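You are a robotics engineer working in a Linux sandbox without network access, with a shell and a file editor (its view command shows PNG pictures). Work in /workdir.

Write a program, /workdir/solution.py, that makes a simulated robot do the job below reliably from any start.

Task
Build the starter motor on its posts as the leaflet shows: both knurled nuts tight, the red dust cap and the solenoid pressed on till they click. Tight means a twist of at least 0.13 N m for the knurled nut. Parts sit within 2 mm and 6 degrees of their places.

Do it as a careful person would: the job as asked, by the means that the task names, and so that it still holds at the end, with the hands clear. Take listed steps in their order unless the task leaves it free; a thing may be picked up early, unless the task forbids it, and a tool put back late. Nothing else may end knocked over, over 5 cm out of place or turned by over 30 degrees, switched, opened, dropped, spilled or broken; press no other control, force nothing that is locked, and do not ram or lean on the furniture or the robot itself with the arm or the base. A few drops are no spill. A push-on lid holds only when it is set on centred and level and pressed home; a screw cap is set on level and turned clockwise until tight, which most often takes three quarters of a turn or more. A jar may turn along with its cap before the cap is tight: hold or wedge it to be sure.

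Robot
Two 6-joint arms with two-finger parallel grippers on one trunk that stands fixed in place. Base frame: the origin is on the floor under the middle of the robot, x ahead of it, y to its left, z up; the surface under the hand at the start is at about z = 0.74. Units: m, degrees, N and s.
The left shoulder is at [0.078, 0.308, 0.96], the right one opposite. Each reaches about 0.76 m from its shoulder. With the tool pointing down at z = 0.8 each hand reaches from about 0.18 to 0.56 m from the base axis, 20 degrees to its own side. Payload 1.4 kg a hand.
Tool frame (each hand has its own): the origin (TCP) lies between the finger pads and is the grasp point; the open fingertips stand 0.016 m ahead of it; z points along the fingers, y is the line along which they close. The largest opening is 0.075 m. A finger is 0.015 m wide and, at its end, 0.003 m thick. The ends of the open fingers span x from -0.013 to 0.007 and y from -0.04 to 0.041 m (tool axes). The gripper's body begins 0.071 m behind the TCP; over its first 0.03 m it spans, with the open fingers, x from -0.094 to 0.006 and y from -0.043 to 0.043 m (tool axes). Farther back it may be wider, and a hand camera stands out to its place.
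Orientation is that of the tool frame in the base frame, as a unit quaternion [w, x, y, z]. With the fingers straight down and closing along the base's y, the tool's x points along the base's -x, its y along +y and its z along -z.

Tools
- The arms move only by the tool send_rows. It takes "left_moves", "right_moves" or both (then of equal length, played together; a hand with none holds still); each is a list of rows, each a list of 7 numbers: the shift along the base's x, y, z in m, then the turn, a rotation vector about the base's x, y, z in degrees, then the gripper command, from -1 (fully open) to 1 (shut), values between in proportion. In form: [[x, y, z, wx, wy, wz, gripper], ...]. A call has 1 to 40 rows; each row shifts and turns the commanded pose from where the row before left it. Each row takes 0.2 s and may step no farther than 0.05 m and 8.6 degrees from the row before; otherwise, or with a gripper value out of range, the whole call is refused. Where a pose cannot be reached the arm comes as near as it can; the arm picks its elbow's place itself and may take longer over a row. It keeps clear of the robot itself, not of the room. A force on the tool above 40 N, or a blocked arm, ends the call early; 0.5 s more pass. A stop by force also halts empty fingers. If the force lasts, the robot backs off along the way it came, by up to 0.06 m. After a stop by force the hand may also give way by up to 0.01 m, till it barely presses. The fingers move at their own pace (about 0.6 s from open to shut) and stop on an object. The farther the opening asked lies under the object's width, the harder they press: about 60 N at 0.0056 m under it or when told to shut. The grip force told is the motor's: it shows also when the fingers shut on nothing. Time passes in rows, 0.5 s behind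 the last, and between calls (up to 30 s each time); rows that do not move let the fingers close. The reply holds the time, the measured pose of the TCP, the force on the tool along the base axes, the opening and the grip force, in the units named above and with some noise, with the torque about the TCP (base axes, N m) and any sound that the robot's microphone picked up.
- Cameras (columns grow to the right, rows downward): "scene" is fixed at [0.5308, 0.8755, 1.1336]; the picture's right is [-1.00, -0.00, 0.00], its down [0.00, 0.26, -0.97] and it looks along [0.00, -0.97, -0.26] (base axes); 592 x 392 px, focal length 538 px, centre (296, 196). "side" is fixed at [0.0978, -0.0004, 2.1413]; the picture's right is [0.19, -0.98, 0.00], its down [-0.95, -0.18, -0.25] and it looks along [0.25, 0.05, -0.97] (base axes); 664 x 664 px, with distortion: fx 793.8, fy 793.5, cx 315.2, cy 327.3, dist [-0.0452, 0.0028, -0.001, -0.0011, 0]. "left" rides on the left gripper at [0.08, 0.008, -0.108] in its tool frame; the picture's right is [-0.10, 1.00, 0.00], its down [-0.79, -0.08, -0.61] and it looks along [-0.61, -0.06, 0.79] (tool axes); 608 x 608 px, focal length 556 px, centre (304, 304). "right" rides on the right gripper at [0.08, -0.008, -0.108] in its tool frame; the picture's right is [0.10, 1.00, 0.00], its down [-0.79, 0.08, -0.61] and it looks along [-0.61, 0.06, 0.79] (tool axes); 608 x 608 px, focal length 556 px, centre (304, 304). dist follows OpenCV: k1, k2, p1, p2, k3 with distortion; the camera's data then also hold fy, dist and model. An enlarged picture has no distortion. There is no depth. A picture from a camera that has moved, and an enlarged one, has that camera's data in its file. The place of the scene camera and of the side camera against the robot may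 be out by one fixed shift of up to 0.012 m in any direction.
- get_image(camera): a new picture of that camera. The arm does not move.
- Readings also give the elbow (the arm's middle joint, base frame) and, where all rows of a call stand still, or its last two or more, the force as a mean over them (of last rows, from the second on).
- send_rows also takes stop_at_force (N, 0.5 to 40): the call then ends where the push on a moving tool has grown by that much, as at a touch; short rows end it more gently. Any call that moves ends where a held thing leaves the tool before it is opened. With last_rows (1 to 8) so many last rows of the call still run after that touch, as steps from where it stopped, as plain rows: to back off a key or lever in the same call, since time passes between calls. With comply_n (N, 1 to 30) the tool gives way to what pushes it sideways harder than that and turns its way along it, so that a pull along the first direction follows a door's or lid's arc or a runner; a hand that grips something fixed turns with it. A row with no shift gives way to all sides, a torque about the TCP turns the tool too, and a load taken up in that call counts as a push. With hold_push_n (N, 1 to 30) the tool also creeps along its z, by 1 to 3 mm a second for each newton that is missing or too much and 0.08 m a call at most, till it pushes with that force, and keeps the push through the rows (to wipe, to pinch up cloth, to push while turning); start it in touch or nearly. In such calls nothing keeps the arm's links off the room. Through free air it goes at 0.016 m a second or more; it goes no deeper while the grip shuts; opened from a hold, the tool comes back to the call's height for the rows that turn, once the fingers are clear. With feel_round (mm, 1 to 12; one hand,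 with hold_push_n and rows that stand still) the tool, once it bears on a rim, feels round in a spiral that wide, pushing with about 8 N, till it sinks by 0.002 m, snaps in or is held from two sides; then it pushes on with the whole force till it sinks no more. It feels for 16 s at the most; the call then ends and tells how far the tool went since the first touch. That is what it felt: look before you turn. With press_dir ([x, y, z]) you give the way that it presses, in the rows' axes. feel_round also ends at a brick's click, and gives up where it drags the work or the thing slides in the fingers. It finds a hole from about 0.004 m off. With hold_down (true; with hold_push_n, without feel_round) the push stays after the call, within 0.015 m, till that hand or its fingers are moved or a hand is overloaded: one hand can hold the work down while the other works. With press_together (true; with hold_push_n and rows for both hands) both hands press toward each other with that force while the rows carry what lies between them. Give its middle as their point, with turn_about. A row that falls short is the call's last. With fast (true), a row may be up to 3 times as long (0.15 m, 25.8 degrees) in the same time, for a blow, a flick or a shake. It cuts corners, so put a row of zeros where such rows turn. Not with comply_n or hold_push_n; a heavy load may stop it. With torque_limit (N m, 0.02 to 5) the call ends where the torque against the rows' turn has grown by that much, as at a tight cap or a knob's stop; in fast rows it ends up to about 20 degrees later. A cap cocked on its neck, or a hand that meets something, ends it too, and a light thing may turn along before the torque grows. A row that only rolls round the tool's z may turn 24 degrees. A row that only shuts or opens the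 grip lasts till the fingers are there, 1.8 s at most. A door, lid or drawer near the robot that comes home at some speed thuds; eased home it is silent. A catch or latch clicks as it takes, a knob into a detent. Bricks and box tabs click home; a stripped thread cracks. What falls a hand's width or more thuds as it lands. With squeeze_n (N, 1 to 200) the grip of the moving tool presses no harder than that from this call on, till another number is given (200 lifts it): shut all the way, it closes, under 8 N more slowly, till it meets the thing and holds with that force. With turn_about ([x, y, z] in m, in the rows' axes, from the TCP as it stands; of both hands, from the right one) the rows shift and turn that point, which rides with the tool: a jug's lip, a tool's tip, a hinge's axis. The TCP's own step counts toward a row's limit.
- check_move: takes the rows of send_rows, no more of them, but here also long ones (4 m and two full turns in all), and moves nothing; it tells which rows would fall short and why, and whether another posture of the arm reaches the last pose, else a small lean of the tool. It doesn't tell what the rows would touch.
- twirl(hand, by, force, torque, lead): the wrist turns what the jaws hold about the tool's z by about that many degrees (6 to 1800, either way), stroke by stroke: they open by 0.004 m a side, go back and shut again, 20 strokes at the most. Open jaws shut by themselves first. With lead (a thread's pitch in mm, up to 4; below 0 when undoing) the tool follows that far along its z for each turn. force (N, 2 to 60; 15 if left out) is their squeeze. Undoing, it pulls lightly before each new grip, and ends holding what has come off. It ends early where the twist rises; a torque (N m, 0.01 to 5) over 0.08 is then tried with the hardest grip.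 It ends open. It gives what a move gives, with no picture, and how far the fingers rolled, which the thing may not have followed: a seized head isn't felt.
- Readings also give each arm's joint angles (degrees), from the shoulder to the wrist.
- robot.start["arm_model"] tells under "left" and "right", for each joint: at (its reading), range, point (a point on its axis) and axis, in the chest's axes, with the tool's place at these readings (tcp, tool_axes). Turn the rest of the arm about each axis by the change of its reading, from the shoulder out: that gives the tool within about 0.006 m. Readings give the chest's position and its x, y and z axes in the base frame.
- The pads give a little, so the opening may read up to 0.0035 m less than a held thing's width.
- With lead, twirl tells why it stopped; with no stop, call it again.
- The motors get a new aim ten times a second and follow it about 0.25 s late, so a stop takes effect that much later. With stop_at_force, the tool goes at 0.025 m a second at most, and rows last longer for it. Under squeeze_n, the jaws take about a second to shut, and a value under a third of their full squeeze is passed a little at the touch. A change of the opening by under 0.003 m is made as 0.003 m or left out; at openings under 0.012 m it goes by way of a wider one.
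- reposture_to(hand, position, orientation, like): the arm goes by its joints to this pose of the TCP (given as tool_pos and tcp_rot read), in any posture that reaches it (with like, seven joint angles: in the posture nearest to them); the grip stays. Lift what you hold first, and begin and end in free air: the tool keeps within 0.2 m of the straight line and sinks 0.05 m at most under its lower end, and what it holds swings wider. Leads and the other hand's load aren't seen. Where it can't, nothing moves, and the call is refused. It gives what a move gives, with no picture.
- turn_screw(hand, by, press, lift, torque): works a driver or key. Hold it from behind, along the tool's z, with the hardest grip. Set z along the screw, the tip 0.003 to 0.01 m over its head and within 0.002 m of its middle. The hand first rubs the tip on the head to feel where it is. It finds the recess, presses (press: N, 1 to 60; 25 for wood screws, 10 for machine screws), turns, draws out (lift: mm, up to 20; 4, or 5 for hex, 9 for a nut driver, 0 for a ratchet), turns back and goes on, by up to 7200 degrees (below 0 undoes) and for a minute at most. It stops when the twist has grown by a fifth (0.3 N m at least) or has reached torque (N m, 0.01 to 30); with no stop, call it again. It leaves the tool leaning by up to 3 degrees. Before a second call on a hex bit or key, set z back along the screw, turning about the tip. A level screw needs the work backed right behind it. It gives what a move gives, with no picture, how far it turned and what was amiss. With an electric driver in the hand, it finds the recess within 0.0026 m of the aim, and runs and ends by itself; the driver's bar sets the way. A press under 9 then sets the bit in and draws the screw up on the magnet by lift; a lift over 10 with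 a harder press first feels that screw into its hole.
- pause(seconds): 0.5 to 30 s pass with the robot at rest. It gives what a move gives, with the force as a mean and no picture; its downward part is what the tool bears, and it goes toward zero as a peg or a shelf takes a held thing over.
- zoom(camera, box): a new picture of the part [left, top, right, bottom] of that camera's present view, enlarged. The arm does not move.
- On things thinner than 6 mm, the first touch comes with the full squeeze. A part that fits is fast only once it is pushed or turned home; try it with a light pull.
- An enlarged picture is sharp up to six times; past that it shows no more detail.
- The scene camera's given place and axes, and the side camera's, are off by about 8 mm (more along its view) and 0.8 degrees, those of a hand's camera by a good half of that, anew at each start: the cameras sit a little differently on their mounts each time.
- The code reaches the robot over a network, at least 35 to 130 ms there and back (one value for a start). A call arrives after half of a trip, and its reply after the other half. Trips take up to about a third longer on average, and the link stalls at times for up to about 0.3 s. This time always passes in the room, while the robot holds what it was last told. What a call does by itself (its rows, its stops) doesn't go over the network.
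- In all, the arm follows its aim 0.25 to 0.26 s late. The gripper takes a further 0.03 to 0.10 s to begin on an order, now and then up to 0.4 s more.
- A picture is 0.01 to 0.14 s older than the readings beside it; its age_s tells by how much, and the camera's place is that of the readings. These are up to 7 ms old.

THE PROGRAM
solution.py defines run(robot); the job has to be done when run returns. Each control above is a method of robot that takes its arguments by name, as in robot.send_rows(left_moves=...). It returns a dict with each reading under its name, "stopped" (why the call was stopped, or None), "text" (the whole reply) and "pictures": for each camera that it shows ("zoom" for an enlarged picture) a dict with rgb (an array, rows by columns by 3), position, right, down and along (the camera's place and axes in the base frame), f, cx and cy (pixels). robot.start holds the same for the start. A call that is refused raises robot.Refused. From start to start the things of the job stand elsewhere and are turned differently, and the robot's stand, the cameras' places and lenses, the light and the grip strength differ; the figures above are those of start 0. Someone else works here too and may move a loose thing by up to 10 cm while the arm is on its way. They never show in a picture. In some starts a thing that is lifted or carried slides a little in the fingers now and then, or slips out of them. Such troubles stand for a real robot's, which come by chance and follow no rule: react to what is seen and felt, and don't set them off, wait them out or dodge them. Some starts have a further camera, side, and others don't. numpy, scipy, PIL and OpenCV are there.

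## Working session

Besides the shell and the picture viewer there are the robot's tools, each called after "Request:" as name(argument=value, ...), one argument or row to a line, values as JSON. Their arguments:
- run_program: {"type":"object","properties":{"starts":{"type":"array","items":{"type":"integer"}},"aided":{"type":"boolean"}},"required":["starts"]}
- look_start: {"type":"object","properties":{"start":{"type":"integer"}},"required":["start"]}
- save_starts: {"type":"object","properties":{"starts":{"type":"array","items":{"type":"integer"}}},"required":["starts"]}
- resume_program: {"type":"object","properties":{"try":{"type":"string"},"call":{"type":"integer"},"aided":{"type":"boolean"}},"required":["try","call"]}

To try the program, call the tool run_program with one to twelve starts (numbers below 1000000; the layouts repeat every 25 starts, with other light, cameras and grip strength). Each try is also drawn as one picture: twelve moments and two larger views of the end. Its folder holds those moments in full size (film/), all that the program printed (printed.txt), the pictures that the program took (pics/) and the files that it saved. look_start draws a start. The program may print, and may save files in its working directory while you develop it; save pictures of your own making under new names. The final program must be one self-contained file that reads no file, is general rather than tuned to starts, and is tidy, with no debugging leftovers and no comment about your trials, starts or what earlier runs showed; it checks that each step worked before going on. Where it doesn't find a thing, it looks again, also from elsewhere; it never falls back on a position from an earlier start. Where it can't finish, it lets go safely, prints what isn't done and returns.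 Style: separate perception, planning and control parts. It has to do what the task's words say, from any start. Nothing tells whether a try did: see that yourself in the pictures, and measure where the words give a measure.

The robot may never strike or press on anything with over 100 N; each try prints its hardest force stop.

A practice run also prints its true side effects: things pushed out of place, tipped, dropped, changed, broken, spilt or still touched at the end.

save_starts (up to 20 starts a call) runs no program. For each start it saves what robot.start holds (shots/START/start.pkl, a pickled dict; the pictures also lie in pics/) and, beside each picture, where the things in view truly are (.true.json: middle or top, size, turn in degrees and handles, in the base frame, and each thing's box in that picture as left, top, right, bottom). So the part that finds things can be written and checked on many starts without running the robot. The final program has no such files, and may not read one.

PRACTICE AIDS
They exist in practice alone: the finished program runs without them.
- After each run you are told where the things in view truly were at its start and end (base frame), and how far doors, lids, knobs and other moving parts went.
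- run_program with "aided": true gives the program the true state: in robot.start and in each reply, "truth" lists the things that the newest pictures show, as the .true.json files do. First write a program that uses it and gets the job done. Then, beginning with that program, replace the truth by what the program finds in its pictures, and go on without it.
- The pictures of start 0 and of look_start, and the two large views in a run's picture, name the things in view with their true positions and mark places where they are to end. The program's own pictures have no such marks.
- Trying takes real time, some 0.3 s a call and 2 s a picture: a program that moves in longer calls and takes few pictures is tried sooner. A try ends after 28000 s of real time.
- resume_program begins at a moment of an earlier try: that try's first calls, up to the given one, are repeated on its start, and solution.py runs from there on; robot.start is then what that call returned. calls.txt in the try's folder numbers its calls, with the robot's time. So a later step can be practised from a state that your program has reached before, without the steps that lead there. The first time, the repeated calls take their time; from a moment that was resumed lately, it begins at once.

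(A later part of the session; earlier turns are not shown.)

```bash
cd /workdir && cat src/o_insertion.py
```

```text
from n_handling import *


class Insertion(Placing):
    """Takes a held part down onto its seat, watched by both hands' cameras. Heights are in mm above the board."""

    def __init__(self, job, transfer):
        super().__init__(job, transfer)
        self.step = self.site.step
        self.gate = self.step.gates[0]
        self.last = self.step.seat[2] + self.give.lift / MM
        self.watchers, self.steady, self.base_turns = [self.hand], False, [0]

    @property
    def seat(self):
        """The seat, right under the middle of the tight spot that is next."""
        drift = self.world.drift(self.step, self.gate.height + self.gate.lead)
        return shifted(self.world.bench @ seat_pose(self.step), drift * self.gate.on_base)

    def tool_at(self, height):
        return raised(self.tool_for(self.seat), EZ * (height - self.step.seat[2]) * MM)

    def offset(self, lead=0):
        """Where a point on the part's axis is: its miss across, and the height of the foot."""
        point = apply(inv(self.seat) @ self.tool @ self.load.T, EZ * lead * MM) / MM
        return point + EZ * (self.step.seat[2] - lead)

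    @property
    def height(self):
        return self.offset()[2]

    def point(self, height):
        return self.seat[:3, 3] + EZ * (height - self.step.seat[2]) * MM

    def look(self, height):
        """Measures the part against the motor."""
        views, load = self.sight.motor_views(self.watchers, self.point(height)), self.load
        fit = self.sight.measure_load(self.hand, views, self.steady)
        if self.step.base:
            self.sight.measure_built(self.world.built_part(self.step.base), views, self.base_turns)
        note("load", views, [(load.kind.shape, fit.seen_at), (self.world.motor_shape(), [self.world.bench] * 2)], fit=fit,
             anchors=np.array([v.anchor_score for v in views]), moved=motion_between(self.tool @ load.T, fit.T, fit.T[:3, 3]))
        if not any(view.anchored for view in views):
            raise Stuck("the motor can't be made out")
        if fit.score > 0.4:
            load.T, load.score, self.steady = inv(self.tool) @ fit.T, fit.score, True
        elif fit.count > 20:
            raise Stuck(f"the {load.kind.name} can't be made out in the hand")

    def check_way(self):
        """Makes sure that the hand still has room on the way down, with the part lying in it as it does."""
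        tools = np.array([self.tool_at(height) for height in np.linspace(self.gate.height + 3, self.last, 5)])
        width = self.load.width
        if self.site.others.clearance(tools, width, width, enough=MM).min() < -1.2 * MM or solve_joints(self.hand, tools)[1].min() < 1.5:
            raise Stuck(f"the {self.load.kind.name} has shifted in the hand")

    def align(self, above, aside):
        """Brings the part to a height over the next tight spot, so placed that the shoulder alone will swing it in."""
        height, lead, play, _ = self.gate
        rig, hand, dropped = self.rig, self.hand, self.last > height + 1
        if self.height > above + 10:
            rig.go_straight(hand, self.tool_at(above + 5), 0.008, rest=2, free=True)
        across = max((0.45 if dropped else 0.55) * play, 0.35)
        tolerances = across, across, min(above - height - 1, 1.6), 2.0, 2.0, 1.5 if self.step.kind.period else 10
        for attempt in range(4 if dropped else 3):
            self.look(height + lead)
            self.check_way()
            sink = jacobian(hand, rig.joints(hand), self.point(height + lead))[:3, 1]
            goal = raised(self.tool_at(above), (sink / sink[2] * [1, 1, 0] * (above - height) * (not dropped) + aside) * MM)
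            point = apply(self.load.T, EZ * lead * MM)
            note("miss", miss=rig.miss(hand, goal, point, tolerances) * in_metres(tolerances), foot=self.offset(lead))
            if rig.is_within(hand, goal, point, np.multiply(tolerances, 1.25 + 0.15 * attempt)):
                break
            rig.settle(hand, goal, point, tolerances, 7 if dropped else 5)

    def swing_down(self, depth, strain=0.7):
        """Lowers the part with the shoulder alone, until it is at a depth or bears on something."""
        rig, arm = self.rig, self.arm
        for _ in range(5):
            sink = jacobian(self.hand, rig.joints(self.hand), self.point(self.height))[2, 1]
            if self.height < depth + 1 or (arm.way[1] > 0 and arm.strain[1] > strain):
                break
            rig.step_joints(self.hand, SHOULDER_JOINT * min(self.height - depth, 6) * MM / -sink, rest=1)
            note("swing", foot=self.offset(), strain=arm.strain)
        return self.height < depth + 1.4

    def wiggle(self, push, radius):
        """Bears down lightly and circles about the seat's axis."""
        self.arm.push, centre = push, self.tool_at(self.height)
        circle = [raised(centre, heading(a) * radius * MM * min(a / 270, 1, (900 - a) / 180)) for a in range(45, 901, 45)]
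        self.rig.follow(self.hand, circle, rest=1)
        self.arm.push = 0.0
        note("wiggle", foot=self.offset(), strain=self.arm.strain)

    def enter(self, gate, depth):
        """Takes the part through a tight spot, feeling round for it where it does not go in at once."""
        self.gate = gate
        above = max(np.clip(self.height, gate.height + 2, gate.height + 3), self.last)
        for attempt, aside in enumerate((0 * EX, 0 * EX, EY, -EY, -EX, EX)):
            self.align(above, aside * gate.play)
            if self.last > gate.height + 1 or self.goes_in(depth, attempt):
                return
            self.rig.go_straight(self.hand, self.tool_at(above + 1), 0.004, rest=1)
            self.steady = False
        raise Stuck(f"the {self.load.kind.name} does not go in")

    def goes_in(self, depth, attempt):
        if not self.swing_down(depth):
            self.wiggle(min(1.5 + attempt, 4), min(2 + 0.7 * attempt, 4))
        return self.height < depth + 1.4

    def lower(self):
        """Lets the part down where it is guided."""
        if self.last >= self.step.gates[-1].height - 2.5:
            return
        enough = self.last + (2.5 if self.give.lift else 1.0)
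        if self.height > enough + 3:
            self.rig.go_straight(self.hand, self.tool_at(self.last), 0.005, rest=1)
            note("down", foot=self.offset(), strain=self.arm.strain)
        for push in (1.5, 3):
            if self.height > enough and not self.swing_down(enough - 1.5):
                self.wiggle(push, 1.5)
        if self.height > max(self.last, self.step.seat[2] + self.step.slide) + 3.5:
            raise Stuck(f"the {self.load.kind.name} does not go down")

    def approach(self):
        hand, kind, first = self.hand, self.step.kind, self.gate.height
        hover, lowest = self.tool_at(first + 12), self.tool_at(self.last)
        sweep = np.array([raised(hover, self.give.carry), hover, lowest, raised(lowest, self.give.way)])
        self.mover.go_to(hand, sweep[0])
        self.mover.make_room(hand, sweep[:2])
        self.arm.exit = [tool[:3, 3] for tool in sweep[1::-1]]
        self.rig.go_straight(hand, hover, 0.012, rest=2, free=True)
        points = [heading(a) * kind.shape.girth + EZ * z for a in range(0, 360, 45) for z in (0.003, kind.height / 2)]
        self.watchers = self.mover.watch(hand, self.point(first + 3) + np.array(points), self.tool_at(first + 3), sweep)

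    def descend(self):
        gates = self.step.gates
        for gate, floor in zip(gates, [gate.height + 2 for gate in gates[1:]] + [self.last]):
            if self.height > gate.height - 1 and self.last < gate.height + 4:
                self.enter(gate, max(gate.height - 3.5, floor, self.last))
        self.lower()

    def run(self):
        """Returns views of the seat after the hand has left it."""
        self.approach()
        self.descend()
        self.release(self.give.opening, self.give.way)
        return self.sight.motor_views(self.watchers, self.point(self.step.seat[2] + self.step.kind.height / MM))


class PlanetInsertion(Insertion):
    """A planet is let go once it is seen to have caught its pin, since the ring's rim stops the fingers there."""

    def __init__(self, job, transfer):
        super().__init__(job, transfer)
        self.rim, self.pin = self.step.gates
        self.last = self.pin.height - 2

    def look(self, height):
        super().look(height)
        fingertips = apply(inv(self.load.T), gripper_points(np.array([self.arm.width]))[0])[:, 2].min() / MM
        self.last = max(self.rim.height - fingertips, self.pin.height - 2.5)

    def check_way(self):
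        if self.last > self.pin.height - 0.7:
            raise Stuck("the planet gear lies too deep in the hand")
        super().check_way()

    def has_caught(self):
        self.steady = False
        self.look(self.pin.height)
        x, y, height = self.offset()
        tilt = angle_between((self.tool @ self.load.T)[:3, 2], EZ)
        note("caught?", foot=self.offset(), tilt=tilt, last=self.last)
        return self.steady and self.load.score > 0.5 and height < self.pin.height - 0.45 and math.hypot(x, y) < 1.0 and tilt < 8

    def turn_carrier(self):
        """Cranks the carrier round to its place by the pin that the planet has caught. Tells whether it still has it."""
        carrier = self.world.built_part(CARRIER)
        for _ in range(5 * (self.world.count_built(PLANET) < 2)):
            error = yaw_of(carrier.T[:3, 0])
            if abs(error) < 3:
                break
            by = np.clip(-error, -15, 15)
            arm = self.seat[:3, 3] - self.world.bench[:3, 3]
            goal = raised(self.tool_at(self.last + 0.3), turn(EZ, by + 1.5 * np.sign(by)) @ arm - arm)
            self.rig.settle(self.hand, goal, self.load.T[:3, 3], (0.5, 0.5, 0.7, 3, 3, 10))
            self.base_turns = np.linspace(0, 1.2 * by, 5)
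            caught, self.base_turns = self.has_caught(), [0]
            note("crank", before=error, after=yaw_of(carrier.T[:3, 0]))
            if not caught:
                return False
        return True

    def descend(self):
        for attempt in range(16):
            self.gate = self.rim if self.height > self.rim.height - 0.5 else self.pin
            above = self.gate.height + 2.5
            if self.height < above - 1.3:
                self.rig.go_straight(self.hand, raised(self.tool, EZ * (above - self.height) * MM), 0.004, rest=1)
            self.align(above, heading(137 * attempt) * 0.35 * (attempt > 3))
            self.swing_down(self.pin.height + 2 if self.gate is self.rim else self.last - 1, strain=0.45)
            if self.height < self.pin.height + 0.2 and self.has_caught() and self.turn_carrier():
                return
        raise Stuck("the planet gear does not catch its pin")


class PressFit(Insertion):
    """A part that is pressed on till it clicks."""

    def goes_in(self, depth, attempt):
        if not self.swing_down(depth):
            self.wiggle(2 + attempt / 2, 2)
        return self.height < max(self.gate.height - 1.5, depth + 1.4)

    def lower(self):
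        rig, hand, arm, seat = self.rig, self.hand, self.arm, self.step.seat[2]
        rig.heard = ""
        if self.height > seat + 10:
            rig.go_straight(hand, self.tool_at(seat + 6), 0.005, rest=1)
            note("down", foot=self.offset(), strain=arm.strain)
        self.swing_down(seat)
        if self.height > seat + 5:
            self.wiggle(3, 1.5)
        for push in range(3, 37, 3):
            before = self.offset()
            if "snap" in rig.heard:
                break
            if push == 18:
                rig.play({hand: [arm.aim]}, squeeze_n=max(self.load.kind.squeeze, 40))
            arm.push = push
            rig.play({hand: [arm.aim]}, pace=0.2, rest=1)
            note("press", push=push, foot=self.offset(), strain=arm.strain, F=rig.reply[hand + "_wrist_force"], heard=rig.heard)
            if np.linalg.norm(self.offset() - before) > 9 or math.hypot(*self.offset()[:2]) > 4 + 0.15 * push:
                break
        arm.push = 0.0
        rig.play({hand: [arm.aim]}, pace=0.3, rest=1)
        if "snap" not in rig.heard:
            self.look(seat + 5)
            if self.height > seat + 0.7:
                raise Stuck(f"the {self.load.kind.name} has not clicked")


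class NutInsertion(Insertion):
    """A nut is set on the end of its stud, where the thread begins."""

    THREAD = 164.5

    def goes_in(self, depth, attempt):
        if not self.swing_down(self.THREAD):
            self.wiggle(min(1.5 + attempt, 4), min(1.5 + 0.7 * attempt, 4))
        return self.height < self.THREAD + 2

    def lower(self):
        pass


INSERTIONS = {PLANET: PlanetInsertion, CAP: PressFit, SOLENOID: PressFit, NUT: NutInsertion}


class Tightening(Skill):
    """Turns a nut down its stud, in strokes about the stud's axis. Heights are in mm above the nut's seat."""

    PITCH, CLEAR, TIGHT = 1.0, 0.15, 0.18

    def __init__(self, job, step, nut):
        self.seat, self.nut = job.world.seat(step), nut
        self.axis = np.r_[self.seat[:2, 3], job.world.board_top]
        plan = best_stroke(job.world, self.axis, nut)
        if plan is None:
            raise Stuck("there is no way to turn the nut")
        hand, self.stroke, self.entry = plan
        super().__init__(job, hand)
        self.watchers, self.height, self.at = [hand], 0.0, self.entry

    def tools(self, rows, lift=0.0):
        return raised(self.stroke[rows], np.multiply.outer(self.height + lift, EZ * MM))

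    def look(self):
        views = self.sight.motor_views(self.watchers, apply(self.world.bench, self.nut.middle), without=self.nut)
        fit = self.sight.measure_nut(self.nut, views)
        note("nut", views, [(NUT.shape, fit.seen_at)], fit=fit, moved=motion_between(self.seat, fit.T, self.seat[:3, 3]), anchors=np.array([v.anchor_score for v in views]))
        if fit.score > 0.5 and any(view.anchored for view in views):
            self.height = (fit.T[2, 3] - self.seat[2, 3]) / MM
            self.nut.T = inv(self.world.bench) @ shifted(self.seat, EZ * self.height * MM)

    def swing(self, to, lift=0.0, **options):
        """Turns the hand to a pose of the stroke, rising on the way by lift."""
        if to != self.at:
            rows = [*range(self.at, to, 4 if to > self.at else -4)[1:], to]
            self.rig.follow(self.hand, self.tools(rows, lift * (np.array(rows) != to)), pace=3.0, fast=True, rest=1, **options)
            self.at = to

    def take_hold(self, squeeze):
        self.swing(0, lift=3, free=True)
        self.rig.settle(self.hand, self.tools(0), EZ * 12 * MM, (2.2, 2.2, 1.3, 3, 3, 5), 4)
        self.rig.shut(self.hand, squeeze)
        if abs(self.arm.width - 16.6 * MM) > 2 * MM:
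            raise Stuck("the grip has missed the nut")

    def turn(self, rows):
        """Turns the nut on by some poses of the stroke. Tells the twist there, beyond that of a nut that runs free."""
        to = min(self.at + rows, len(self.stroke) - 1)
        self.height -= (to - self.at) * STROKE_STEP / 360 * self.PITCH
        self.swing(to)
        twist = self.rig.reply[self.hand + "_torque"][2]
        note("turn", at=to, h=round(self.height, 2), w=self.arm.width, T=twist, s6=round(self.arm.strain[5], 2), heard=self.rig.heard)
        return twist - np.median(self.arm.free_twists or [0.04])

    def let_go(self, look):
        self.rig.let_go(self.hand, NUT_OPENING)
        if look:
            self.swing(0, lift=3, free=True)
            self.look()

    def approach(self):
        above = raised(self.stroke[self.entry], EZ * NUT_HEADROOM)
        sweep = np.r_[self.stroke[::6], self.stroke[-1:], above[None]]
        self.mover.make_room(self.hand, sweep)
        self.mover.go_to(self.hand, above, NUT_OPENING)
        points = self.seat[:3, 3] + np.array([heading(a) * 10 + EZ * z for a in range(0, 360, 45) for z in (2, 11)]) * MM
        self.watchers = self.mover.watch(self.hand, points, self.stroke[0], sweep)
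        self.look()
        self.rig.settle(self.hand, above, EZ * 12 * MM, (2.5, 2.5, 5, 3, 3, 5), 3)
        self.arm.exit = [above[:3, 3]]
        self.rig.go_straight(self.hand, self.tools(self.entry), 0.012, rest=2, free=True)

    def run_down(self):
        """Spins the nut in whole strokes with a light grip, until it is just clear of its seat."""
        seen = self.height
        for stroke in range(48):
            rows = int((self.height - self.CLEAR) / self.PITCH * 360 / STROKE_STEP)
            if rows < 12:
                return
            self.take_hold(10 + 5 * (stroke // 16))
            self.turn(rows)
            self.arm.free_twists.append(self.rig.reply[self.hand + "_torque"][2])
            look = stroke % 4 == 3 or rows <= self.at
            self.let_go(look)
            if stroke % 12 == 11:
                if self.height > seen - 0.5:
                    break
                seen = self.height
        raise Stuck("the nut does not run down its stud")

    def pull_tight(self):
        """Turns the nut in short steps until the twist has risen, and then on until the jaws have slipped round it."""
        for stroke in range(8):
            self.take_hold(32 + 7 * (stroke // 3))
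            twists = []
            while self.at < len(self.stroke) - 1 and max(twists[:-3], default=0) < self.TIGHT:
                twists.append(self.turn(3))
            self.let_go(look=True)
            if max(twists[:-2], default=0) >= self.TIGHT and self.height < 0.8:
                return
        raise Stuck("the nut does not get tight")

    def run(self, tight):
        self.approach()
        self.run_down()
        if tight:
            self.pull_tight()
        self.swing(self.entry, lift=3, free=True)
        self.rig.go_straight(self.hand, raised(self.stroke[self.entry], EZ * NUT_HEADROOM), 0.012)
        self.arm.exit = []
```

```bash
cd /workdir && cat tools/brief.py | head -30; python3 tools/brief.py runs/041_start36 | tail -60 | cut -c1-260
```

```text
"""brief.py RUNFOLDER [regex to drop] : compact notes"""
import re,sys
drop=sys.argv[2] if len(sys.argv)>2 else None
for l in open('/workdir/runs/'+sys.argv[1]+'/notes.txt'):
    l=re.sub(r'np.float64\((-?\d+\.\d\d?)\d*\)',r'\1',l.rstrip()); l=re.sub(r' +',' ',l); l=re.sub(r'(\.\d{4})\d+',r'\1',l).replace('[ ','[').replace(' ]',']')
    if drop and re.search(drop,l): continue
    print(l[:200])Traceback (most recent call last):
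  File "/workdir/tools/brief.py", line 4, in <module>
    for l in open('/workdir/runs/'+sys.argv[1]+'/notes.txt'):
             ~~~~^^^^^^^^^^^^^^^^^^^^^^^^^^^^^^^^^^^^^^^^^^^
FileNotFoundError: [Errno 2] No such file or directory: '/workdir/runs/runs/041_start36/notes.txt'
```

```bash
cd /workdir && cat src/k_sight.py
```

```text
from j_arms import *


def other(hand):
    return HANDS[1 - HANDS.index(hand)]


def is_seated(kind, T, seat):
    x, y, z, *_ = motion_between(seat, T, seat[:3, 3]) / MM
    if kind in (FRAME, BRUSH_PLATE) and abs(wrap(yaw_of(T[:3, 0]) - yaw_of(seat[:3, 0]), kind.period)) > 5.5:
        return False
    return math.hypot(x, y) < 2.3 and z < 1.7 and angle_between(T[:3, 2], EZ) < 4.5


def fit_part(kind, start, views, prior, occluders, slack, pivot=None, expected=None, most=600):
    """Fits a part that is seen from near by. However they are turned, a planet is fitted tooth for tooth, and the
    field frame by its label."""
    pivot, expected = kind.shape.middle if pivot is None else pivot, start if expected is None else expected

    def refit(shape, T, motion):
        return fit_pose(shape, T @ motion, views, prior, occluders, 1.0, apply(inv(motion), pivot), expected @ motion, most)

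    fit = fit_pose(kind.shape, start, views, prior, occluders, slack, pivot, expected, most)
    if kind is PLANET:
        motions = spins(np.arange(3) * TOOTH_PITCH / 3)
        return max((refit(TOOTHED_PLANET, T, motion) for T in (fit.T, start) for motion in motions), key=lambda fit: fit.score)
    if kind is FRAME and fit.score > 0.4:
        by, flip, _ = label_turn(fit, views, occluders)
        if by or flip:
            return refit(kind.shape, fit.T, pose(turn(EZ, by)) @ (end_for_end(kind) if flip else np.eye(4)))
    return fit


class Sight:
    """Takes pictures with the hands' cameras and measures in them."""

    def __init__(self, robot, rig, calibration, world):
        self.robot, self.rig, self.calibration, self.world = robot, rig, calibration, world
        self.lenses, self.balances = {hand: view_of(robot.start["pictures"][hand]) for hand in HANDS}, {}

    def would_show(self, hand, tool, width, thing):
        """The share of a loose part that a hand's camera would see from a pose."""
        lens = self.lenses[hand]
        view = View(lens.rgb, lens.f, lens.centre, tool @ self.calibration.mount(hand))
        points = apply(thing.T, thing.kind.shape.skin[::len(thing.kind.shape.skin) // 60 + 1])
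        occluders = self.world.bodies(without=thing) + gripper_bodies(tool, width)
        return (view.shows(view.project(points), 25) & ~hidden(view.eye, points, occluders)).mean()

    def picture(self, hand, around=None, radius=0.0):
        """A view from a hand's camera, enlarged to a radius round a point where that gains much."""
        camera = self.calibration.camera(self.rig.arms[hand].posture)
        lens, picture = self.lenses[hand], None
        if around is not None:
            whole = View(lens.rgb, lens.f, lens.centre, camera)
            half = max(radius / whole.pixel_size(around), lens.size.min() / 8)
            if half < 0.36 * lens.size.min():
                middle = np.clip(whole.project(around), half, lens.size - half)
                picture = self.robot.zoom(camera=hand, box=np.r_[middle - half, middle + half].tolist())["pictures"]["zoom"]
        if picture is None:
            picture = self.robot.get_image(camera=hand)["pictures"][hand]
        view = view_of(picture, self.calibration.camera(self.rig.arms[hand].posture))
        view.posture, view.balance = self.rig.arms[hand].posture, self.balances.get(hand)
        view.doubt_point = view.eye + view.camera[:3, 2] * 0.15 if around is None else around
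        view.doubt = self.calibration.doubt(view.posture, view.doubt_point)
        view.hands = self.hands(hand)
        return view

    def hands(self, hand):
        """The hands as far as they can hide things from the camera of one of them."""
        return [body for side in (hand, other(hand)) for body in self.rig.bodies(side)[:3]] + [(CAMERA_BODY, self.rig.tool(other(hand)))]

    def loads(self):
        return [body for hand in HANDS for body in self.rig.bodies(hand)[3:]]

    def learn_fingers(self, hand, view):
        camera = self.calibration.mount(hand)
        fit = fit_fingers(View(view.rgb, view.f, view.centre, camera), self.rig.arms[hand].width,
                          1 + 2.5 * self.calibration.mount_spread(hand))
        return fit.score > 0.7 and self.calibration.learn_mount(hand, camera, fit)

    def search_housing(self, view):
        """Finds the housing in a view though it may be far from where it is expected."""
        bench, starts = self.calibration.bench(), []
        middle = apply(bench, HOUSING.middle)
        reach = min(6 + 3 * math.sqrt(self.calibration.doubt(view.posture, middle).diagonal()[:3].max()) / MM, 80)
        for roll, scale in itertools.product((-5, -2.5, 0, 2.5, 5), (0.9, 0.95, 1, 1.05, 1.1)) if reach > 15 else [(0, 1)]:
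            T = shifted(turned_about(bench, turn(middle - view.eye, roll), middle), (middle - view.eye) * (scale - 1))
            merit, shift = slide_search(HOUSING, T, view, reach, grain=1.5, most=200)
            starts.append((merit, swung(T, view, shift, apply(T, HOUSING.middle))))
        starts.sort(key=lambda start: -start[0])
        fit = max((fit_pose(HOUSING, T, [view], stiffness(30, 6), slack=5) for _, T in starts[:3]), key=lambda fit: fit.score)
        return fit_pose(HOUSING, fit.T, [view], stiffness(30, 6), slack=1, most=1200)

    def learn_housing(self, view):
        """Calibrates with a view of the bare housing. Tells whether it showed the housing well."""
        self.place(view, sure=True)
        if len(seen_edges(HOUSING, self.calibration.bench(), view)[0]) < 250:
            return False
        fit = self.search_housing(view)
        note("housing", hand=view.posture.hand, fit=fit, moved=motion_between(self.calibration.bench(), fit.T, fit.point))
        return fit.score > 0.55 and fit.count > 250 and self.calibration.learn_bench(view, fit)

    def learn_board(self, view):
        """Calibrates with the edges of the board that a view shows: first those of its colour, then all."""
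        self.place(view, sure=True)
        bench = self.calibration.bench()
        occluders = [(HOUSING, bench)]
        points = seen_edges(BOARD_TOP, bench, view, occluders)[0]
        if len(points) < 25:
            return False
        blue = cv2.resize(paint_map(view, "board") // 2 + 60, tuple(view.size.tolist()))
        coloured = View(np.dstack([blue] * 3), view.f, view.centre, view.camera)
        coloured.hands = view.hands
        fit = fit_pose(BOARD_TOP, bench, [coloured], stiffness(10, 1.5), occluders, 9, points.mean(0), finest=2)
        fit = fit_pose(BOARD_TOP, fit.T, [view], stiffness(30, 6), occluders, 1.5, points.mean(0))
        note("board", hand=view.posture.hand, fit=fit, moved=motion_between(bench, fit.T, fit.point))
        return fit.score > 0.6 and self.calibration.learn_bench(view, fit)

    def place(self, view, sure=False):
        """Gives a view, taken with the hand open, the pose that the calibration now makes of its posture."""
        view.camera = self.calibration.camera(view.posture)
        view.doubt_point = view.eye + view.camera[:3, 2] * 0.3
        view.doubt = np.zeros((6, 6)) if sure else self.calibration.doubt(view.posture, view.doubt_point)
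        view.hands = gripper_bodies(self.calibration.tool(view.posture), FULL_OPENING) + view.hands[3:]

    def anchor(self, view, without=None):
        """Corrects a view's pose, and with it its hand's, by where it shows the motor. Tells whether it could."""
        world, shape, arm = self.world, self.world.motor_shape(without), self.rig.arms[view.posture.hand]
        doubt, view.doubt = view.doubt, np.zeros((6, 6))
        pivot = apply(inv(world.bench), view.doubt_point)
        occluders = self.loads() + [thing.body for thing in world.loose] + world.fixtures
        occluders += [(thing.kind.shape, world.bench @ thing.T) for thing in world.built
                      if thing.kind in LOOSELY_SEATED or thing is without]
        expected = inv(arm.fix) @ world.bench
        _, shift = slide_search(shape, expected, view, 5, occluders, grain=0.5, most=400)
        start = swung(expected, view, shift, view.doubt_point)
        fit = fit_pose(shape, start, [view], np.linalg.inv(4 * doubt), occluders, 1.5, pivot, world.bench, most=1200)
        view.anchored = fit.score > 0.52 and fit.count > 80
        view.doubt = fit.covariance(view.doubt_point) if view.anchored else doubt
        if view.anchored:
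            arm.fix = world.bench @ inv(fit.T)
        view.camera, view.hands = arm.fix @ view.camera, self.hands(view.posture.hand)
        view.anchor_score = fit.score
        return view.anchored

    def follow_motor(self, view):
        """Looks for the motor farther afield, in case the board has slid. Tells whether it was found."""
        world, shape, starts = self.world, self.world.motor_shape(), []
        for yaw in range(-12, 13, 3):
            T = world.bench @ pose(turn(EZ, yaw))
            merit, shift = slide_search(shape, T, view, 45, self.loads(), grain=1.0, most=300)
            starts.append((merit, slid(T, view, shift, view.doubt_point, level=True)))
        starts.sort(key=lambda start: -start[0])
        fit = max((fit_pose(shape, T, [view], stiffness((10, 10, 0.1), (0.05, 0.05, 4)), self.loads(), 4) for _, T in starts[:3]),
                  key=lambda fit: fit.score)
        note("motor", [view], [(shape, fit.seen_at)], fit=fit, moved=motion_between(world.bench, fit.T, world.bench[:3, 3]))
        found = fit.score > max(0.5, view.anchor_score + 0.15) and fit.count > 150
        if found:
            world.slide_board(pose(turn(EZ, yaw_of(fit.T[:3, 0])), [*fit.T[:2, 3], world.bench[2, 3]]))
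        return found

    def motor_views(self, hands, point, without=None):
        """Views of a point of the motor, placed by the motor itself, less a part whose place is in doubt."""
        views = [self.picture(hand, point, 0.07) for hand in hands]
        if not any([self.anchor(view, without) for view in views]) and any(self.follow_motor(view) for view in views[::-1]):
            for view in views:
                self.anchor(view, without)
        return views

    def measure_load(self, hand, views, steady):
        """Measures how a part lies in the hand. Unless it has been steady since the last look, it may have slid far."""
        load, tool = self.rig.arms[hand].load, self.rig.tool(hand)
        kind, expected, pads = load.kind, tool @ load.T, apply(tool, EZ * 10 * MM)
        occluders = self.world.motor()
        prior = stiffness((2, 0.7, 2), (1.5, 4, 2.5), tool[:3, :3])

        def fit(start):
            return fit_part(kind, start, views, prior, occluders, 2.0, apply(inv(start), pads), most=900)

        def merit(found):
            return found.score - 0.004 * angle_between(found.T[:3, 2], expected[:3, 2]) - 4 * gap(found.T, expected)[0]

        best = fit(expected)
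        if not steady and kind in (CARRIER, BRUSH_PLATE):
            turned = max(map(fit, best.T @ spins(wrap(np.arange(12, kind.period, 12), kind.period))), key=lambda found: found.score)
            best, expected = (turned, turned.T) if turned.score > best.score + 0.03 else (best, expected)
        if not steady or best.score < load.score - 0.1:
            shifts = np.array([(x, 0, z) for x in range(-12, 13, 2) for z in range(-10, 19, 2)]) @ tool[:3, :3].T * MM
            poses = poses_near(expected, pads, shifts, [turn(tool[:3, 1], a) for a in range(-24, 25, 4)])
            for start in likeliest_poses(kind.shape, poses, views, occluders, 1.2):
                if gap(start, best.T)[0] > 2 * MM or angle_between(start[:3, 2], best.T[:3, 2]) > 3:
                    best = max(best, fit(start), key=lambda found: merit(found) + 0.03 * (found is best))
        return best

    def measure_seated(self, kind, seat, views):
        """Measures a part that should be on its seat but may have stuck above it, have tipped or have turned."""
        occluders = self.loads() + self.world.motor()
        middle = apply(seat, kind.shape.middle)

        def fit(start):
            return fit_part(kind, start, views, stiffness((1, 1, 2), (2.5, 2.5, 8)), occluders, 1.5)

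        def merit(found):
            return found.score * min(found.count / 60, 1) - 8 * gap(found.T, seat)[0] - 0.003 * angle_between(found.T[:3, 2], EZ)

        starts = [shifted(seat, EZ * up * MM) for up in (0, 3, 6, 10)]
        starts += [seat @ pose(turn(EZ, a)) for a in range(-45, 61, 15) if a and kind in (CARRIER, BRUSH_PLATE)]
        best = max(map(fit, starts), key=merit)
        if best.score < 0.62 or gap(best.T, seat)[0] > 1.5 * MM:
            shifts = np.array(list(itertools.product(range(-6, 7, 2), range(-6, 7, 2), range(0, 15, 2)))) * MM
            turns = [np.eye(3)] + [turn(heading(a), tilt) for tilt in (7, 14) for a in range(0, 360, 45)]
            poses = poses_near(shifted(seat, EZ * 4 * MM), middle + EZ * 4 * MM, shifts - EZ * 4 * MM, turns)
            best = max(best, *map(fit, likeliest_poses(kind.shape, poses, views, occluders, 1.2)), key=merit)
        return best

    def measure_nut(self, nut, views):
        """Measures how high a nut is on its stud. It may have gone down since it was last seen."""
        T, occluders = self.world.bench @ nut.T, self.world.motor(without=nut)
        return max((fit_pose(NUT.shape, shifted(T, -EZ * down * MM), views, stiffness((0.3, 0.3, 2), 1), occluders, 1.0)
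                    for down in (0, 1.5, 3, 4.5, 6)), key=lambda fit: fit.score)

    def measure_built(self, thing, views, turns):
        """Measures anew a part of the motor that has play, and may have made one of some turns."""
        occluders = self.loads() + self.world.motor(without=thing)
        prior = stiffness(0.3, (0.3, 0.3, 4) if thing.kind is CARRIER else (1.5, 1.5, 4))
        fit = max((fit_pose(thing.kind.shape, start, views, prior, occluders, 1.2, EZ * 10 * MM, most=900)
                   for start in self.world.bench @ thing.T @ spins(turns)), key=lambda fit: fit.score)
        if fit.score > 0.45 and fit.count > 40:
            self.world.move_built(thing, inv(self.world.bench) @ fit.T)

    def measure_thing(self, thing, view, reach):
        """Measures a loose part that may be off by reach (mm), as it lies on the ground."""
        shape = thing.kind.shape
        occluders = self.loads() + self.world.bodies(without=thing)
        _, shift = slide_search(shape, thing.T, view, reach, occluders, grain=0.5, most=300)
        start = swung(thing.T, view, shift, thing.middle)
        prior = stiffness((4, 4, 0.7), (3, 3, 6))
        return fit_part(thing.kind, start, [view], prior, occluders, 2.5, expected=thing.T, most=900)
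```

```bash
cd /workdir && python3 tools/brief.py 041_start36 | grep -n "bracket" | head; python3 tools/brief.py 041_start36 | tail -64 | cut -c1-230
```

```text
37: 37 80.5 candidate kind end bracket merit 0.36 credit 0.73 at [450.79 169.13 761.72] score [0.73 0.78 0.68] n [676 663 677]
296:283 817.3 == kind end bracket hand right cost 1.3 tilt 50.0 lift 0.0 direct True
324:311 909.0 candidate kind end bracket merit 0.01 credit 0.06 at [453.83 -101.25 762.26] score [0.14] n [187]
325:312 909.0 found missing ['end bracket'] doubtful []
326:313 916.9 candidate kind end bracket merit 0.02 credit 0.02 at [459.57 -102.19 762.1] score [0.11 0.09] n [258 215]
327:314 916.9 found missing ['end bracket'] doubtful []
328:315 924.7 candidate kind end bracket merit 0.04 credit 0.06 at [452.1 -69.07 762.39] score [0.22 0.19] n [181 182]
329:316 924.7 found missing ['end bracket'] doubtful []
331:317 958.7 candidate kind end bracket merit 0.11 credit 0.22 at [687.34 -196.72 750.1] score [0.16 0.35 0.29] n [559 644 472]
332:318 958.7 candidate kind end bracket merit 0.1 credit 0.17 at [720.13 96.39 750.1] score [0.28 0.16 0.29] n [247 230 244]
401 1379.0 candidate kind end bracket merit 0.11 credit 0.25 at [722.94 106.12 750.26] score [0.21 0.25 0.4] n [554 603 666]
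402 1379.0 candidate kind end bracket merit 0.1 credit 0.16 at [687.2 -198.34 750.29] score [0.24 0.18 0.27] n [240 215 252]
403 1379.0 candidate kind end bracket merit 0.09 credit 0.11 at [700.98 -85.38 750.29] score [0.16 0.13 0.24] n [204 229 215]
404 1379.0 found missing ['end bracket'] doubtful []
FOUND
405 1379.0 TROUBLE trouble the end bracket can't be found
406 1420.8 candidate kind end bracket merit 0.11 credit 0.25 at [702.6 -67.61 750.78] score [0.23 0.36 0.3] n [552 596 470]
407 1420.8 candidate kind end bracket merit 0.1 credit 0.24 at [687.76 -193.72 750.31] score [0.26 0.31 0.38] n [553 594 542]
408 1420.8 candidate kind end bracket merit 0.1 credit 0.26 at [682.44 -253.46 750.19] score [0.22 0.33 0.3] n [515 579 466]
409 1420.8 found missing ['end bracket'] doubtful []
410 1436.8 candidate kind end bracket merit 0.1 credit 0.17 at [719.62 90.69 750.43] score [0.26 0.21 0.26] n [243 225 245]
411 1436.8 candidate kind end bracket merit 0.1 credit 0.21 at [704.76 -52.56 750.42] score [0.24 0.25 0.35] n [561 517 596]
412 1436.8 candidate kind end bracket merit 0.09 credit 0.18 at [687.27 -199.65 750.33] score [0.21 0.29 0.19] n [247 272 225]
413 1436.8 found missing ['end bracket'] doubtful []
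414 1457.6 candidate kind end bracket merit 0.1 credit 0.18 at [687.27 -199.65 750.33] score [0.21 0.29 0.19] n [247 272 225]
415 1457.6 candidate kind end bracket merit 0.09 credit 0.15 at [682.39 -252.5 750.35] score [0.19 0.32 0.11] n [208 249 193]
416 1457.6 candidate kind end bracket merit 0.09 credit 0.16 at [700.89 -98.28 750.2] score [0.2 0.17 0.27] n [233 215 252]
417 1457.6 found missing ['end bracket'] doubtful []
FOUND
418 1457.6 TROUBLE trouble the end bracket can't be found
419 1502.3 candidate kind end bracket merit 0.12 credit 0.2 at [681.82 -243.8 750.23] score [0.17 0.27 0.32] n [230 254 271]
420 1502.3 candidate kind end bracket merit 0.1 credit 0.21 at [720.85 88.21 750.21] score [0.2 0.24 0.33] n [225 237 256]
421 1502.3 candidate kind end bracket merit 0.09 credit 0.16 at [695.31 -129.65 750.06] score [0.12 0.29 0.22] n [216 256 171]
422 1502.3 found missing ['end bracket'] doubtful []
423 1516.9 candidate kind end bracket merit 0.12 credit 0.2 at [681.82 -243.8 750.23] score [0.17 0.27 0.32] n [230 254 271]
424 1516.9 candidate kind end bracket merit 0.1 credit 0.2 at [715.13 33.91 749.97] score [0.31 0.27 0.24] n [244 221 233]
425 1516.9 candidate kind end bracket merit 0.09 credit 0.15 at [694.86 -63.55 750.16] score [0.2 0.2 0.34] n [200 255 266]
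426 1516.9 found missing ['end bracket'] doubtful []
427 1531.8 candidate kind end bracket merit 0.1 credit 0.2 at [702.65 -70.82 750.32] score [0.28 0.23 0.26] n [234 222 262]
428 1531.8 candidate kind end bracket merit 0.1 credit 0.18 at [710.5 1.62 750.32] score [0.3 0.2 0.22] n [263 227 182]
429 1531.8 candidate kind end bracket merit 0.1 credit 0.14 at [685.12 -234.75 750.11] score [0.16 0.18 0.22] n [194 218 248]
430 1531.8 found missing ['end bracket'] doubtful []
FOUND
431 1531.8 TROUBLE trouble the end bracket can't be found
432 1576.1 candidate kind end bracket merit 0.11 credit 0.13 at [681.15 -261.67 750.3] score [0.14 0.21 0.29] n [263 268 272]
433 1576.1 candidate kind end bracket merit 0.11 credit 0.21 at [687.45 -201.79 750.23] score [0.17 0.26 0.32] n [228 257 268]
434 1576.1 candidate kind end bracket merit 0.1 credit 0.19 at [720.86 88.58 750.4] score [0.22 0.23 0.3] n [226 231 262]
435 1576.1 found missing ['end bracket'] doubtful []
436 1595.1 candidate kind end bracket merit 0.11 credit 0.11 at [680.84 -262.21 750.19] score [0.14 0.2 0.25] n [267 271 275]
437 1595.1 candidate kind end bracket merit 0.11 credit 0.26 at [684.4 -230.57 750.06] score [0.16 0.26 0.36] n [458 553 579]
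438 1595.1 candidate kind end bracket merit 0.1 credit 0.18 at [700.95 -97.71 750.16] score [0.26 0.21 0.27] n [246 219 235]
439 1595.1 found missing ['end bracket'] doubtful []
440 1611.1 candidate kind end bracket merit 0.1 credit 0.21 at [685.03 -227.39 750.1] score [0.14 0.2 0.36] n [193 210 222]
441 1611.1 candidate kind end bracket merit 0.1 credit 0.18 at [699.65 -99. 749.99] score [0.25 0.22 0.23] n [254 224 243]
442 1611.1 candidate kind end bracket merit 0.1 credit 0.18 at [723.4 99.77 750.28] score [0.27 0.17 0.28] n [223 230 258]
443 1611.1 found missing ['end bracket'] doubtful []
FOUND
444 1611.1 TROUBLE trouble the end bracket can't be found
445 1655.7 candidate kind end bracket merit 0.12 credit 0.37 at [690.35 -216.73 750.51] score [0.22 0.39 0.48] n [430 501 468]
446 1655.7 candidate kind end bracket merit 0.12 credit 0.38 at [686.68 -230.56 750.35] score [0.22 0.43 0.51] n [480 562 384]
447 1655.7 candidate kind end bracket merit 0.11 credit 0.28 at [715.05 36.46 750.27] score [0.27 0.31 0.4] n [539 542 601]
448 1655.7 found missing [] doubtful [('end bracket', 0.38)]
449 1670.7 candidate kind end bracket merit 0.12 credit 0.31 at [699.94 -97.91 749.63] score [0.2 0.13 0.47] n [491 249 578]
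450 1670.7 candidate kind end bracket merit 0.11 credit 0.28 at [715.05 36.46 750.27] score [0.27 0.31 0.4] n [539 542 601]
451 1670.7 candidate kind end bracket merit 0.1 credit 0.28 at [727.22 117.48 750.08] score [0.27 0.37 0.28] n [607 471 276]
452 1670.7 found missing [] doubtful [('end bracket', 0.31)]
453 1682.1 candidate kind end bracket merit 0.12 credit 0.28 at [715.05 36.46 750.27] score [0.27 0.4 0.31] n [539 601 542]
454 1682.1 candidate kind end bracket merit 0.09 credit 0.08 at [681.6 -248.01 750.33] score [0.14 0.11 0.18] n [219 206 236]
455 1682.1 candidate kind end bracket merit 0.08 credit 0.1 at [702.79 -75.49 750.06] score [0.15 0.12 0.24] n [204 215 236]
456 1682.1 found missing ['end bracket'] doubtful []
FOUND
457 1682.1 TROUBLE trouble the end bracket can't be found
GAVE UP the end bracket could not be put in its place ['fit the end bracket']
STEP end call 948 t 1691 real 3242 in calls 2395 cpu 423 MB 405Exception ignored on flushing sys.stdout:
BrokenPipeError: [Errno 32] Broken pipe
```

```bash
cd /workdir && python3 tools/brief.py 041_start36 | sed -n 262,324p | cut -c1-200; ls runs/041_start36/n | grep -E "^(29|30|31)" | tr '\n' ' '
```

```text
251 743.1 load score [0.73 0.85] n [406 303] anchors [0.63 0.79] moved [-0.12 -0.21 0.49 -0.15 -0.58 -9.13]
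252 743.1 miss miss [3.24 -0.72 1.93 0.7 0.2 9.64] foot [-2.53 1.37 77.07]
253 749.7 load score [0.71 0.9] n [429 280] anchors [0.72 0.82] moved [-0.47 0.01 0.55 0.06 0.14 0.68]
254 749.7 miss miss [2.53 0.03 1.3 2.58 -0.96 0.06] foot [-1.82 0.61 77.7]
255 756.6 swing foot [-1.38 -0.78 74.46] strain [0.1 0.33 -0.31 -0.07 0.12 0.12]
256 757.6 swing foot [-1.16 -0.82 73.86] strain [0.13 0.41 -0.33 0.02 0.14 0.12]
257 758.6 swing foot [-0.9 -0.62 71.65] strain [0.19 0.22 -0.32 0.22 0.15 0.13]
258 759.9 down foot [-0.3 -0.23 63.46] strain [0.05 -0.07 0.27 -0.37 0.11 0.03]
259 762.5 after score [0.74 0.81] n [398 379] moved [0.67 0.15 -1.25 0.19 0.13 0.03] anchors [0.54 0.49] paint 0.88
STEP s10 call 495 t 762 real 1837 in calls 1349 cpu 158 MB 358
260 762.5 == kind brush plate hand right cost 1.6 tilt 30.0 lift 0.0 direct True
261 773.1 locate score [0.69] n [474] moved [1.15 -1.42 0.21 -0.17 0.56 0.86] paint 0.72
262 777.8 at grip miss [-0.02 0.63 -0.42 -0.08 0.11 0.02]
263 779.2 shut width 0.0462 miss [-0.34 0.35 -0.6 -0.13 0.16 0.04]
264 791.4 load score [0.62 0.68] n [477 356] anchors [0.52 0.78] moved [-2.53 -0.94 -1.42 0.26 -0.51 -0.17]
265 791.4 miss miss [2.47 1.05 -3.22 -0.23 0.57 0.05] foot [-2.2 0.99 176.22]
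266 796.3 load score [0.64 0.61] n [476 340] anchors [0.56 0.78] moved [1.99 0.66 1.33 -0.05 -0.14 0.18]
267 796.3 miss miss [2.4 -2.37 -1.05 -0.06 0.36 -0.16] foot [0.28 3.35 174.05]
268 798.0 load score [0.64 0.68] n [475 341] anchors [0.63 0.74] moved [0.49 0.43 -0.29 0.44 0.23 0.08]
269 798.0 miss miss [-1.56 -0.67 -0.18 -0.25 0.33 -0.04] foot [1.86 -0.66 173.18]
270 799.7 swing foot [2.73 -1.42 167.8] strain [-0.02 0.02 0.3 0.18 -0.2 0.02]
271 800.7 swing foot [3.03 -1.65 167.72] strain [0.01 0.15 0.29 0.28 -0.17 0.03]
272 801.7 swing foot [3.02 -1.56 167.64] strain [-0.04 0.27 0.28 0.28 -0.17 -0.05]
273 802.7 swing foot [1.93 -1.44 164.32] strain [0. -0.08 0.4 -0.02 -0.17 0.02]
274 803.9 load score [0.65 0.66] n [462 326] anchors [0.59 0.8] moved [0.09 0.09 0.1 -0.3 0.19 0.03]
275 803.9 miss miss [1.38 -0.54 -3.57 0.61 -0.52 0.3] foot [-0.16 1.31 155.57]
276 810.1 load score [0.7 0.69] n [455 323] anchors [0.66 0.81] moved [-0.02 -0.08 0.13 0.08 0.18 0.09]
277 810.1 miss miss [-0.01 -0.06 0.2 0.37 0.17 0.46] foot [0.48 -0.02 151.8]
278 811.8 swing foot [-0.05 -0.28 146.78] strain [-0.06 0.13 -0.25 0.03 -0.14 -0.13]
279 812.8 swing foot [0.06 -0.71 146.37] strain [-0.03 0.17 -0.22 0.06 -0.14 -0.05]
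280 814.0 down foot [0.27 0.09 142.13] strain [0.04 0.19 0.17 -0.21 -0.08 0.04]
281 815.0 swing foot [0.01 0.04 139.74] strain [-0.01 0.1 0.03 -0.03 -0.09 0.07]
282 817.3 after score [0.74 0.69] n [396 392] moved [-0.21 0.39 -0.24 -0.14 0.6 0.04] anchors [0.41 0.63] paint 0.68
STEP s11 call 542 t 817 real 1942 in calls 1441 cpu 166 MB 358
283 817.3 == kind end bracket hand right cost 1.3 tilt 50.0 lift 0.0 direct True
284 827.4 locate score [0.76] n [576] moved [0.41 -2.63 0.38 0.07 0.25 0.69] paint 0.92
285 832.8 at grip miss [0.09 -0.38 -0.36 -0.31 0.46 -0.45]
286 834.4 shut width 0.0186 miss [-0.84 -0.91 -1.28 -0.49 0.74 -0.37]
287 845.8 load score [0.65 0.74] n [606 589] anchors [0.64 0.7] moved [0.33 0.59 -0.63 -0.19 -0.04 -0.4]
288 845.8 miss miss [4.68 -0.96 -6.56 0.51 -0.02 0.29] foot [-4.46 1.14 172.56]
289 849.3 load score [0.63 0.75] n [607 582] anchors [0.61 0.66] moved [-0.02 0.06 -0.06 -0.04 0.09 -0.02]
290 849.3 miss miss [-0.72 0.32 0.15 0.35 -0.19 0.48] foot [0.94 -0.15 165.85]
291 851.1 swing foot [-0.19 -0.02 160.55] strain [0.08 0.2 -0.34 0.27 0.27 0.07]
292 852.1 swing foot [-0.19 -0.02 160.55] strain [0.08 0.32 -0.34 0.27 0.27 0.07]
293 853.1 swing foot [-0.2 0.33 158.93] strain [0.09 0.18 -0.36 0.41 0.41 0.09]
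294 854.5 down foot [0.49 1.31 147.18] strain [0.01 -0.05 0.62 -0.58 0.35 0.07]
295 855.6 swing foot [0.79 2.39 146.86] strain [-0. 0.33 0.27 0.18 0.56 0.08]
296 856.6 swing foot [0.67 2.63 146.66] strain [-0.04 0.51 0.21 0.29 0.53 0.02]
297 857.6 swing foot [0.59 2.76 146.7] strain [-0.05 0.69 0.19 0.31 0.55 0.01]
298 858.6 swing foot [0.7 2.53 146.47] strain [0. 0.83 0.21 0.29 0.62 0.07]
299 863.4 wiggle foot [0.01 0.51 147.13] strain [-0.06 0.18 -0.09 0.24 0.16 0.12]
300 864.4 swing foot [0.24 0.96 146.75] strain [0.01 0.28 -0.19 0.54 0.18 -0.08]
301 865.5 swing foot [0.46 1.08 146.94] strain [0.01 0.46 -0.2 0.62 0.18 -0.09]
302 866.5 swing foot [0.45 0.92 146.86] strain [-0.04 0.65 -0.18 0.55 0.17 0.02]
303 867.5 swing foot [0.69 0.79 146.85] strain [-0.01 0.83 -0.2 0.62 0.19 0.01]
304 872.3 wiggle foot [-0.29 0.15 145.55] strain [-0.07 -0.16 0.17 -0.17 0.06 -0.06]
305 874.5 motor score [0.51] n [221] moved [1.5 -1.53 -0.01 -0. 0. 0.5]
306 874.5 motor score [0.23] n [139] moved [1.09 -0.13 -0.01 -0. -0. -4.46]
307 874.5 after score [0.76 0.76] n [570 572] moved [0.16 -0. 0.14 0.13 0.04 0.57] anchors [0.25 0.5] paint 0.91
308 881.7 motor score [0.54] n [226] moved [2.77 -2.75 -0. 0. -0. 0.78]
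309 891.8 motor score [0.43] n [248] moved [3.08 -2.04 0. 0. 0. 0.79]
310 891.8 after score [0.72 0.69] n [562 585] moved [2.28 -1.49 -0.33 0.12 0.11 0.63] anchors [0.52 0.47] paint 0.92
311 909.0 candidate kind end bracket merit 0.01 credit 0.06 at [453.83 -101.25 762.26] score [0.14] n [187]
305.pkl 305_motor.jpg 306.pkl 306_motor.jpg 307.pkl 307_after.jpg 308.pkl 308_motor.jpg 309.pkl 309_motor.jpg 310.pkl 310_after.jpg 
```

```bash
cd /workdir && python3 -c "
import cv2,numpy as np
ims=[cv2.imread(f'runs/041_start36/n/{k}.jpg') for k in ('307_after','310_after')]
print([i.shape for i in ims])
w=min(i.shape[1] for i in ims)
cv2.imwrite('scratch/v1.png',np.vstack([i[:,:w] for i in ims]))
"; grep -o "anchors \[[^]]*\]" runs/041_start36/notes.txt | tr -d 'anchors' | tr '\n' ' ' | cut -c1-2500
```

```text
[(608, 1216, 3), (608, 1216, 3)]
 [0.79 0.75]  [0.77 0.75]  [0.78 0.75]  [0.77 0.77]  [0.75 0.83]  [0.75 0.83]  [0.74 0.83]  [0.75 0.81]  [0.84 0.73]  [0.81 0.73]  [0.82 0.74]  [0.69 0.69]  [0.75 0.82]  [0.73 0.83]  [0.75 0.83]  [0.77 0.83]  [0.75 0.82]  [0.73 0.81]  [0.74 0.82]  [0.74 0.81]  [0.74 0.81]  [0.75 0.81]  [0.73 0.82]  [0.78 0.71]  [0.76 0.71]  [0.76 0.71]  [0.75 0.7 ]  [0.77 0.68]  [0.72 0.76]  [0.72 0.78]  [0.69 0.76]  [0.7  0.77]  [0.71 0.77]  [0.72 0.77]  [0.77 0.69]  [0.78 0.7 ]  [0.64 0.6 ]  [0.75 0.67]  [0.74 0.68]  [0.79 0.69]  [0.59 0.58]  [0.   0.72]  [0.   0.74]  [0.   0.74]  [0.36 0.8 ]  [0.41 0.78]  [0.52 0.79]  [0.63 0.79]  [0.72 0.82]  [0.54 0.49]  [0.52 0.78]  [0.56 0.78]  [0.63 0.74]  [0.59 0.8 ]  [0.66 0.81]  [0.41 0.63]  [0.64 0.7 ]  [0.61 0.66]  [0.25 0.5 ]  [0.52 0.47] 
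```

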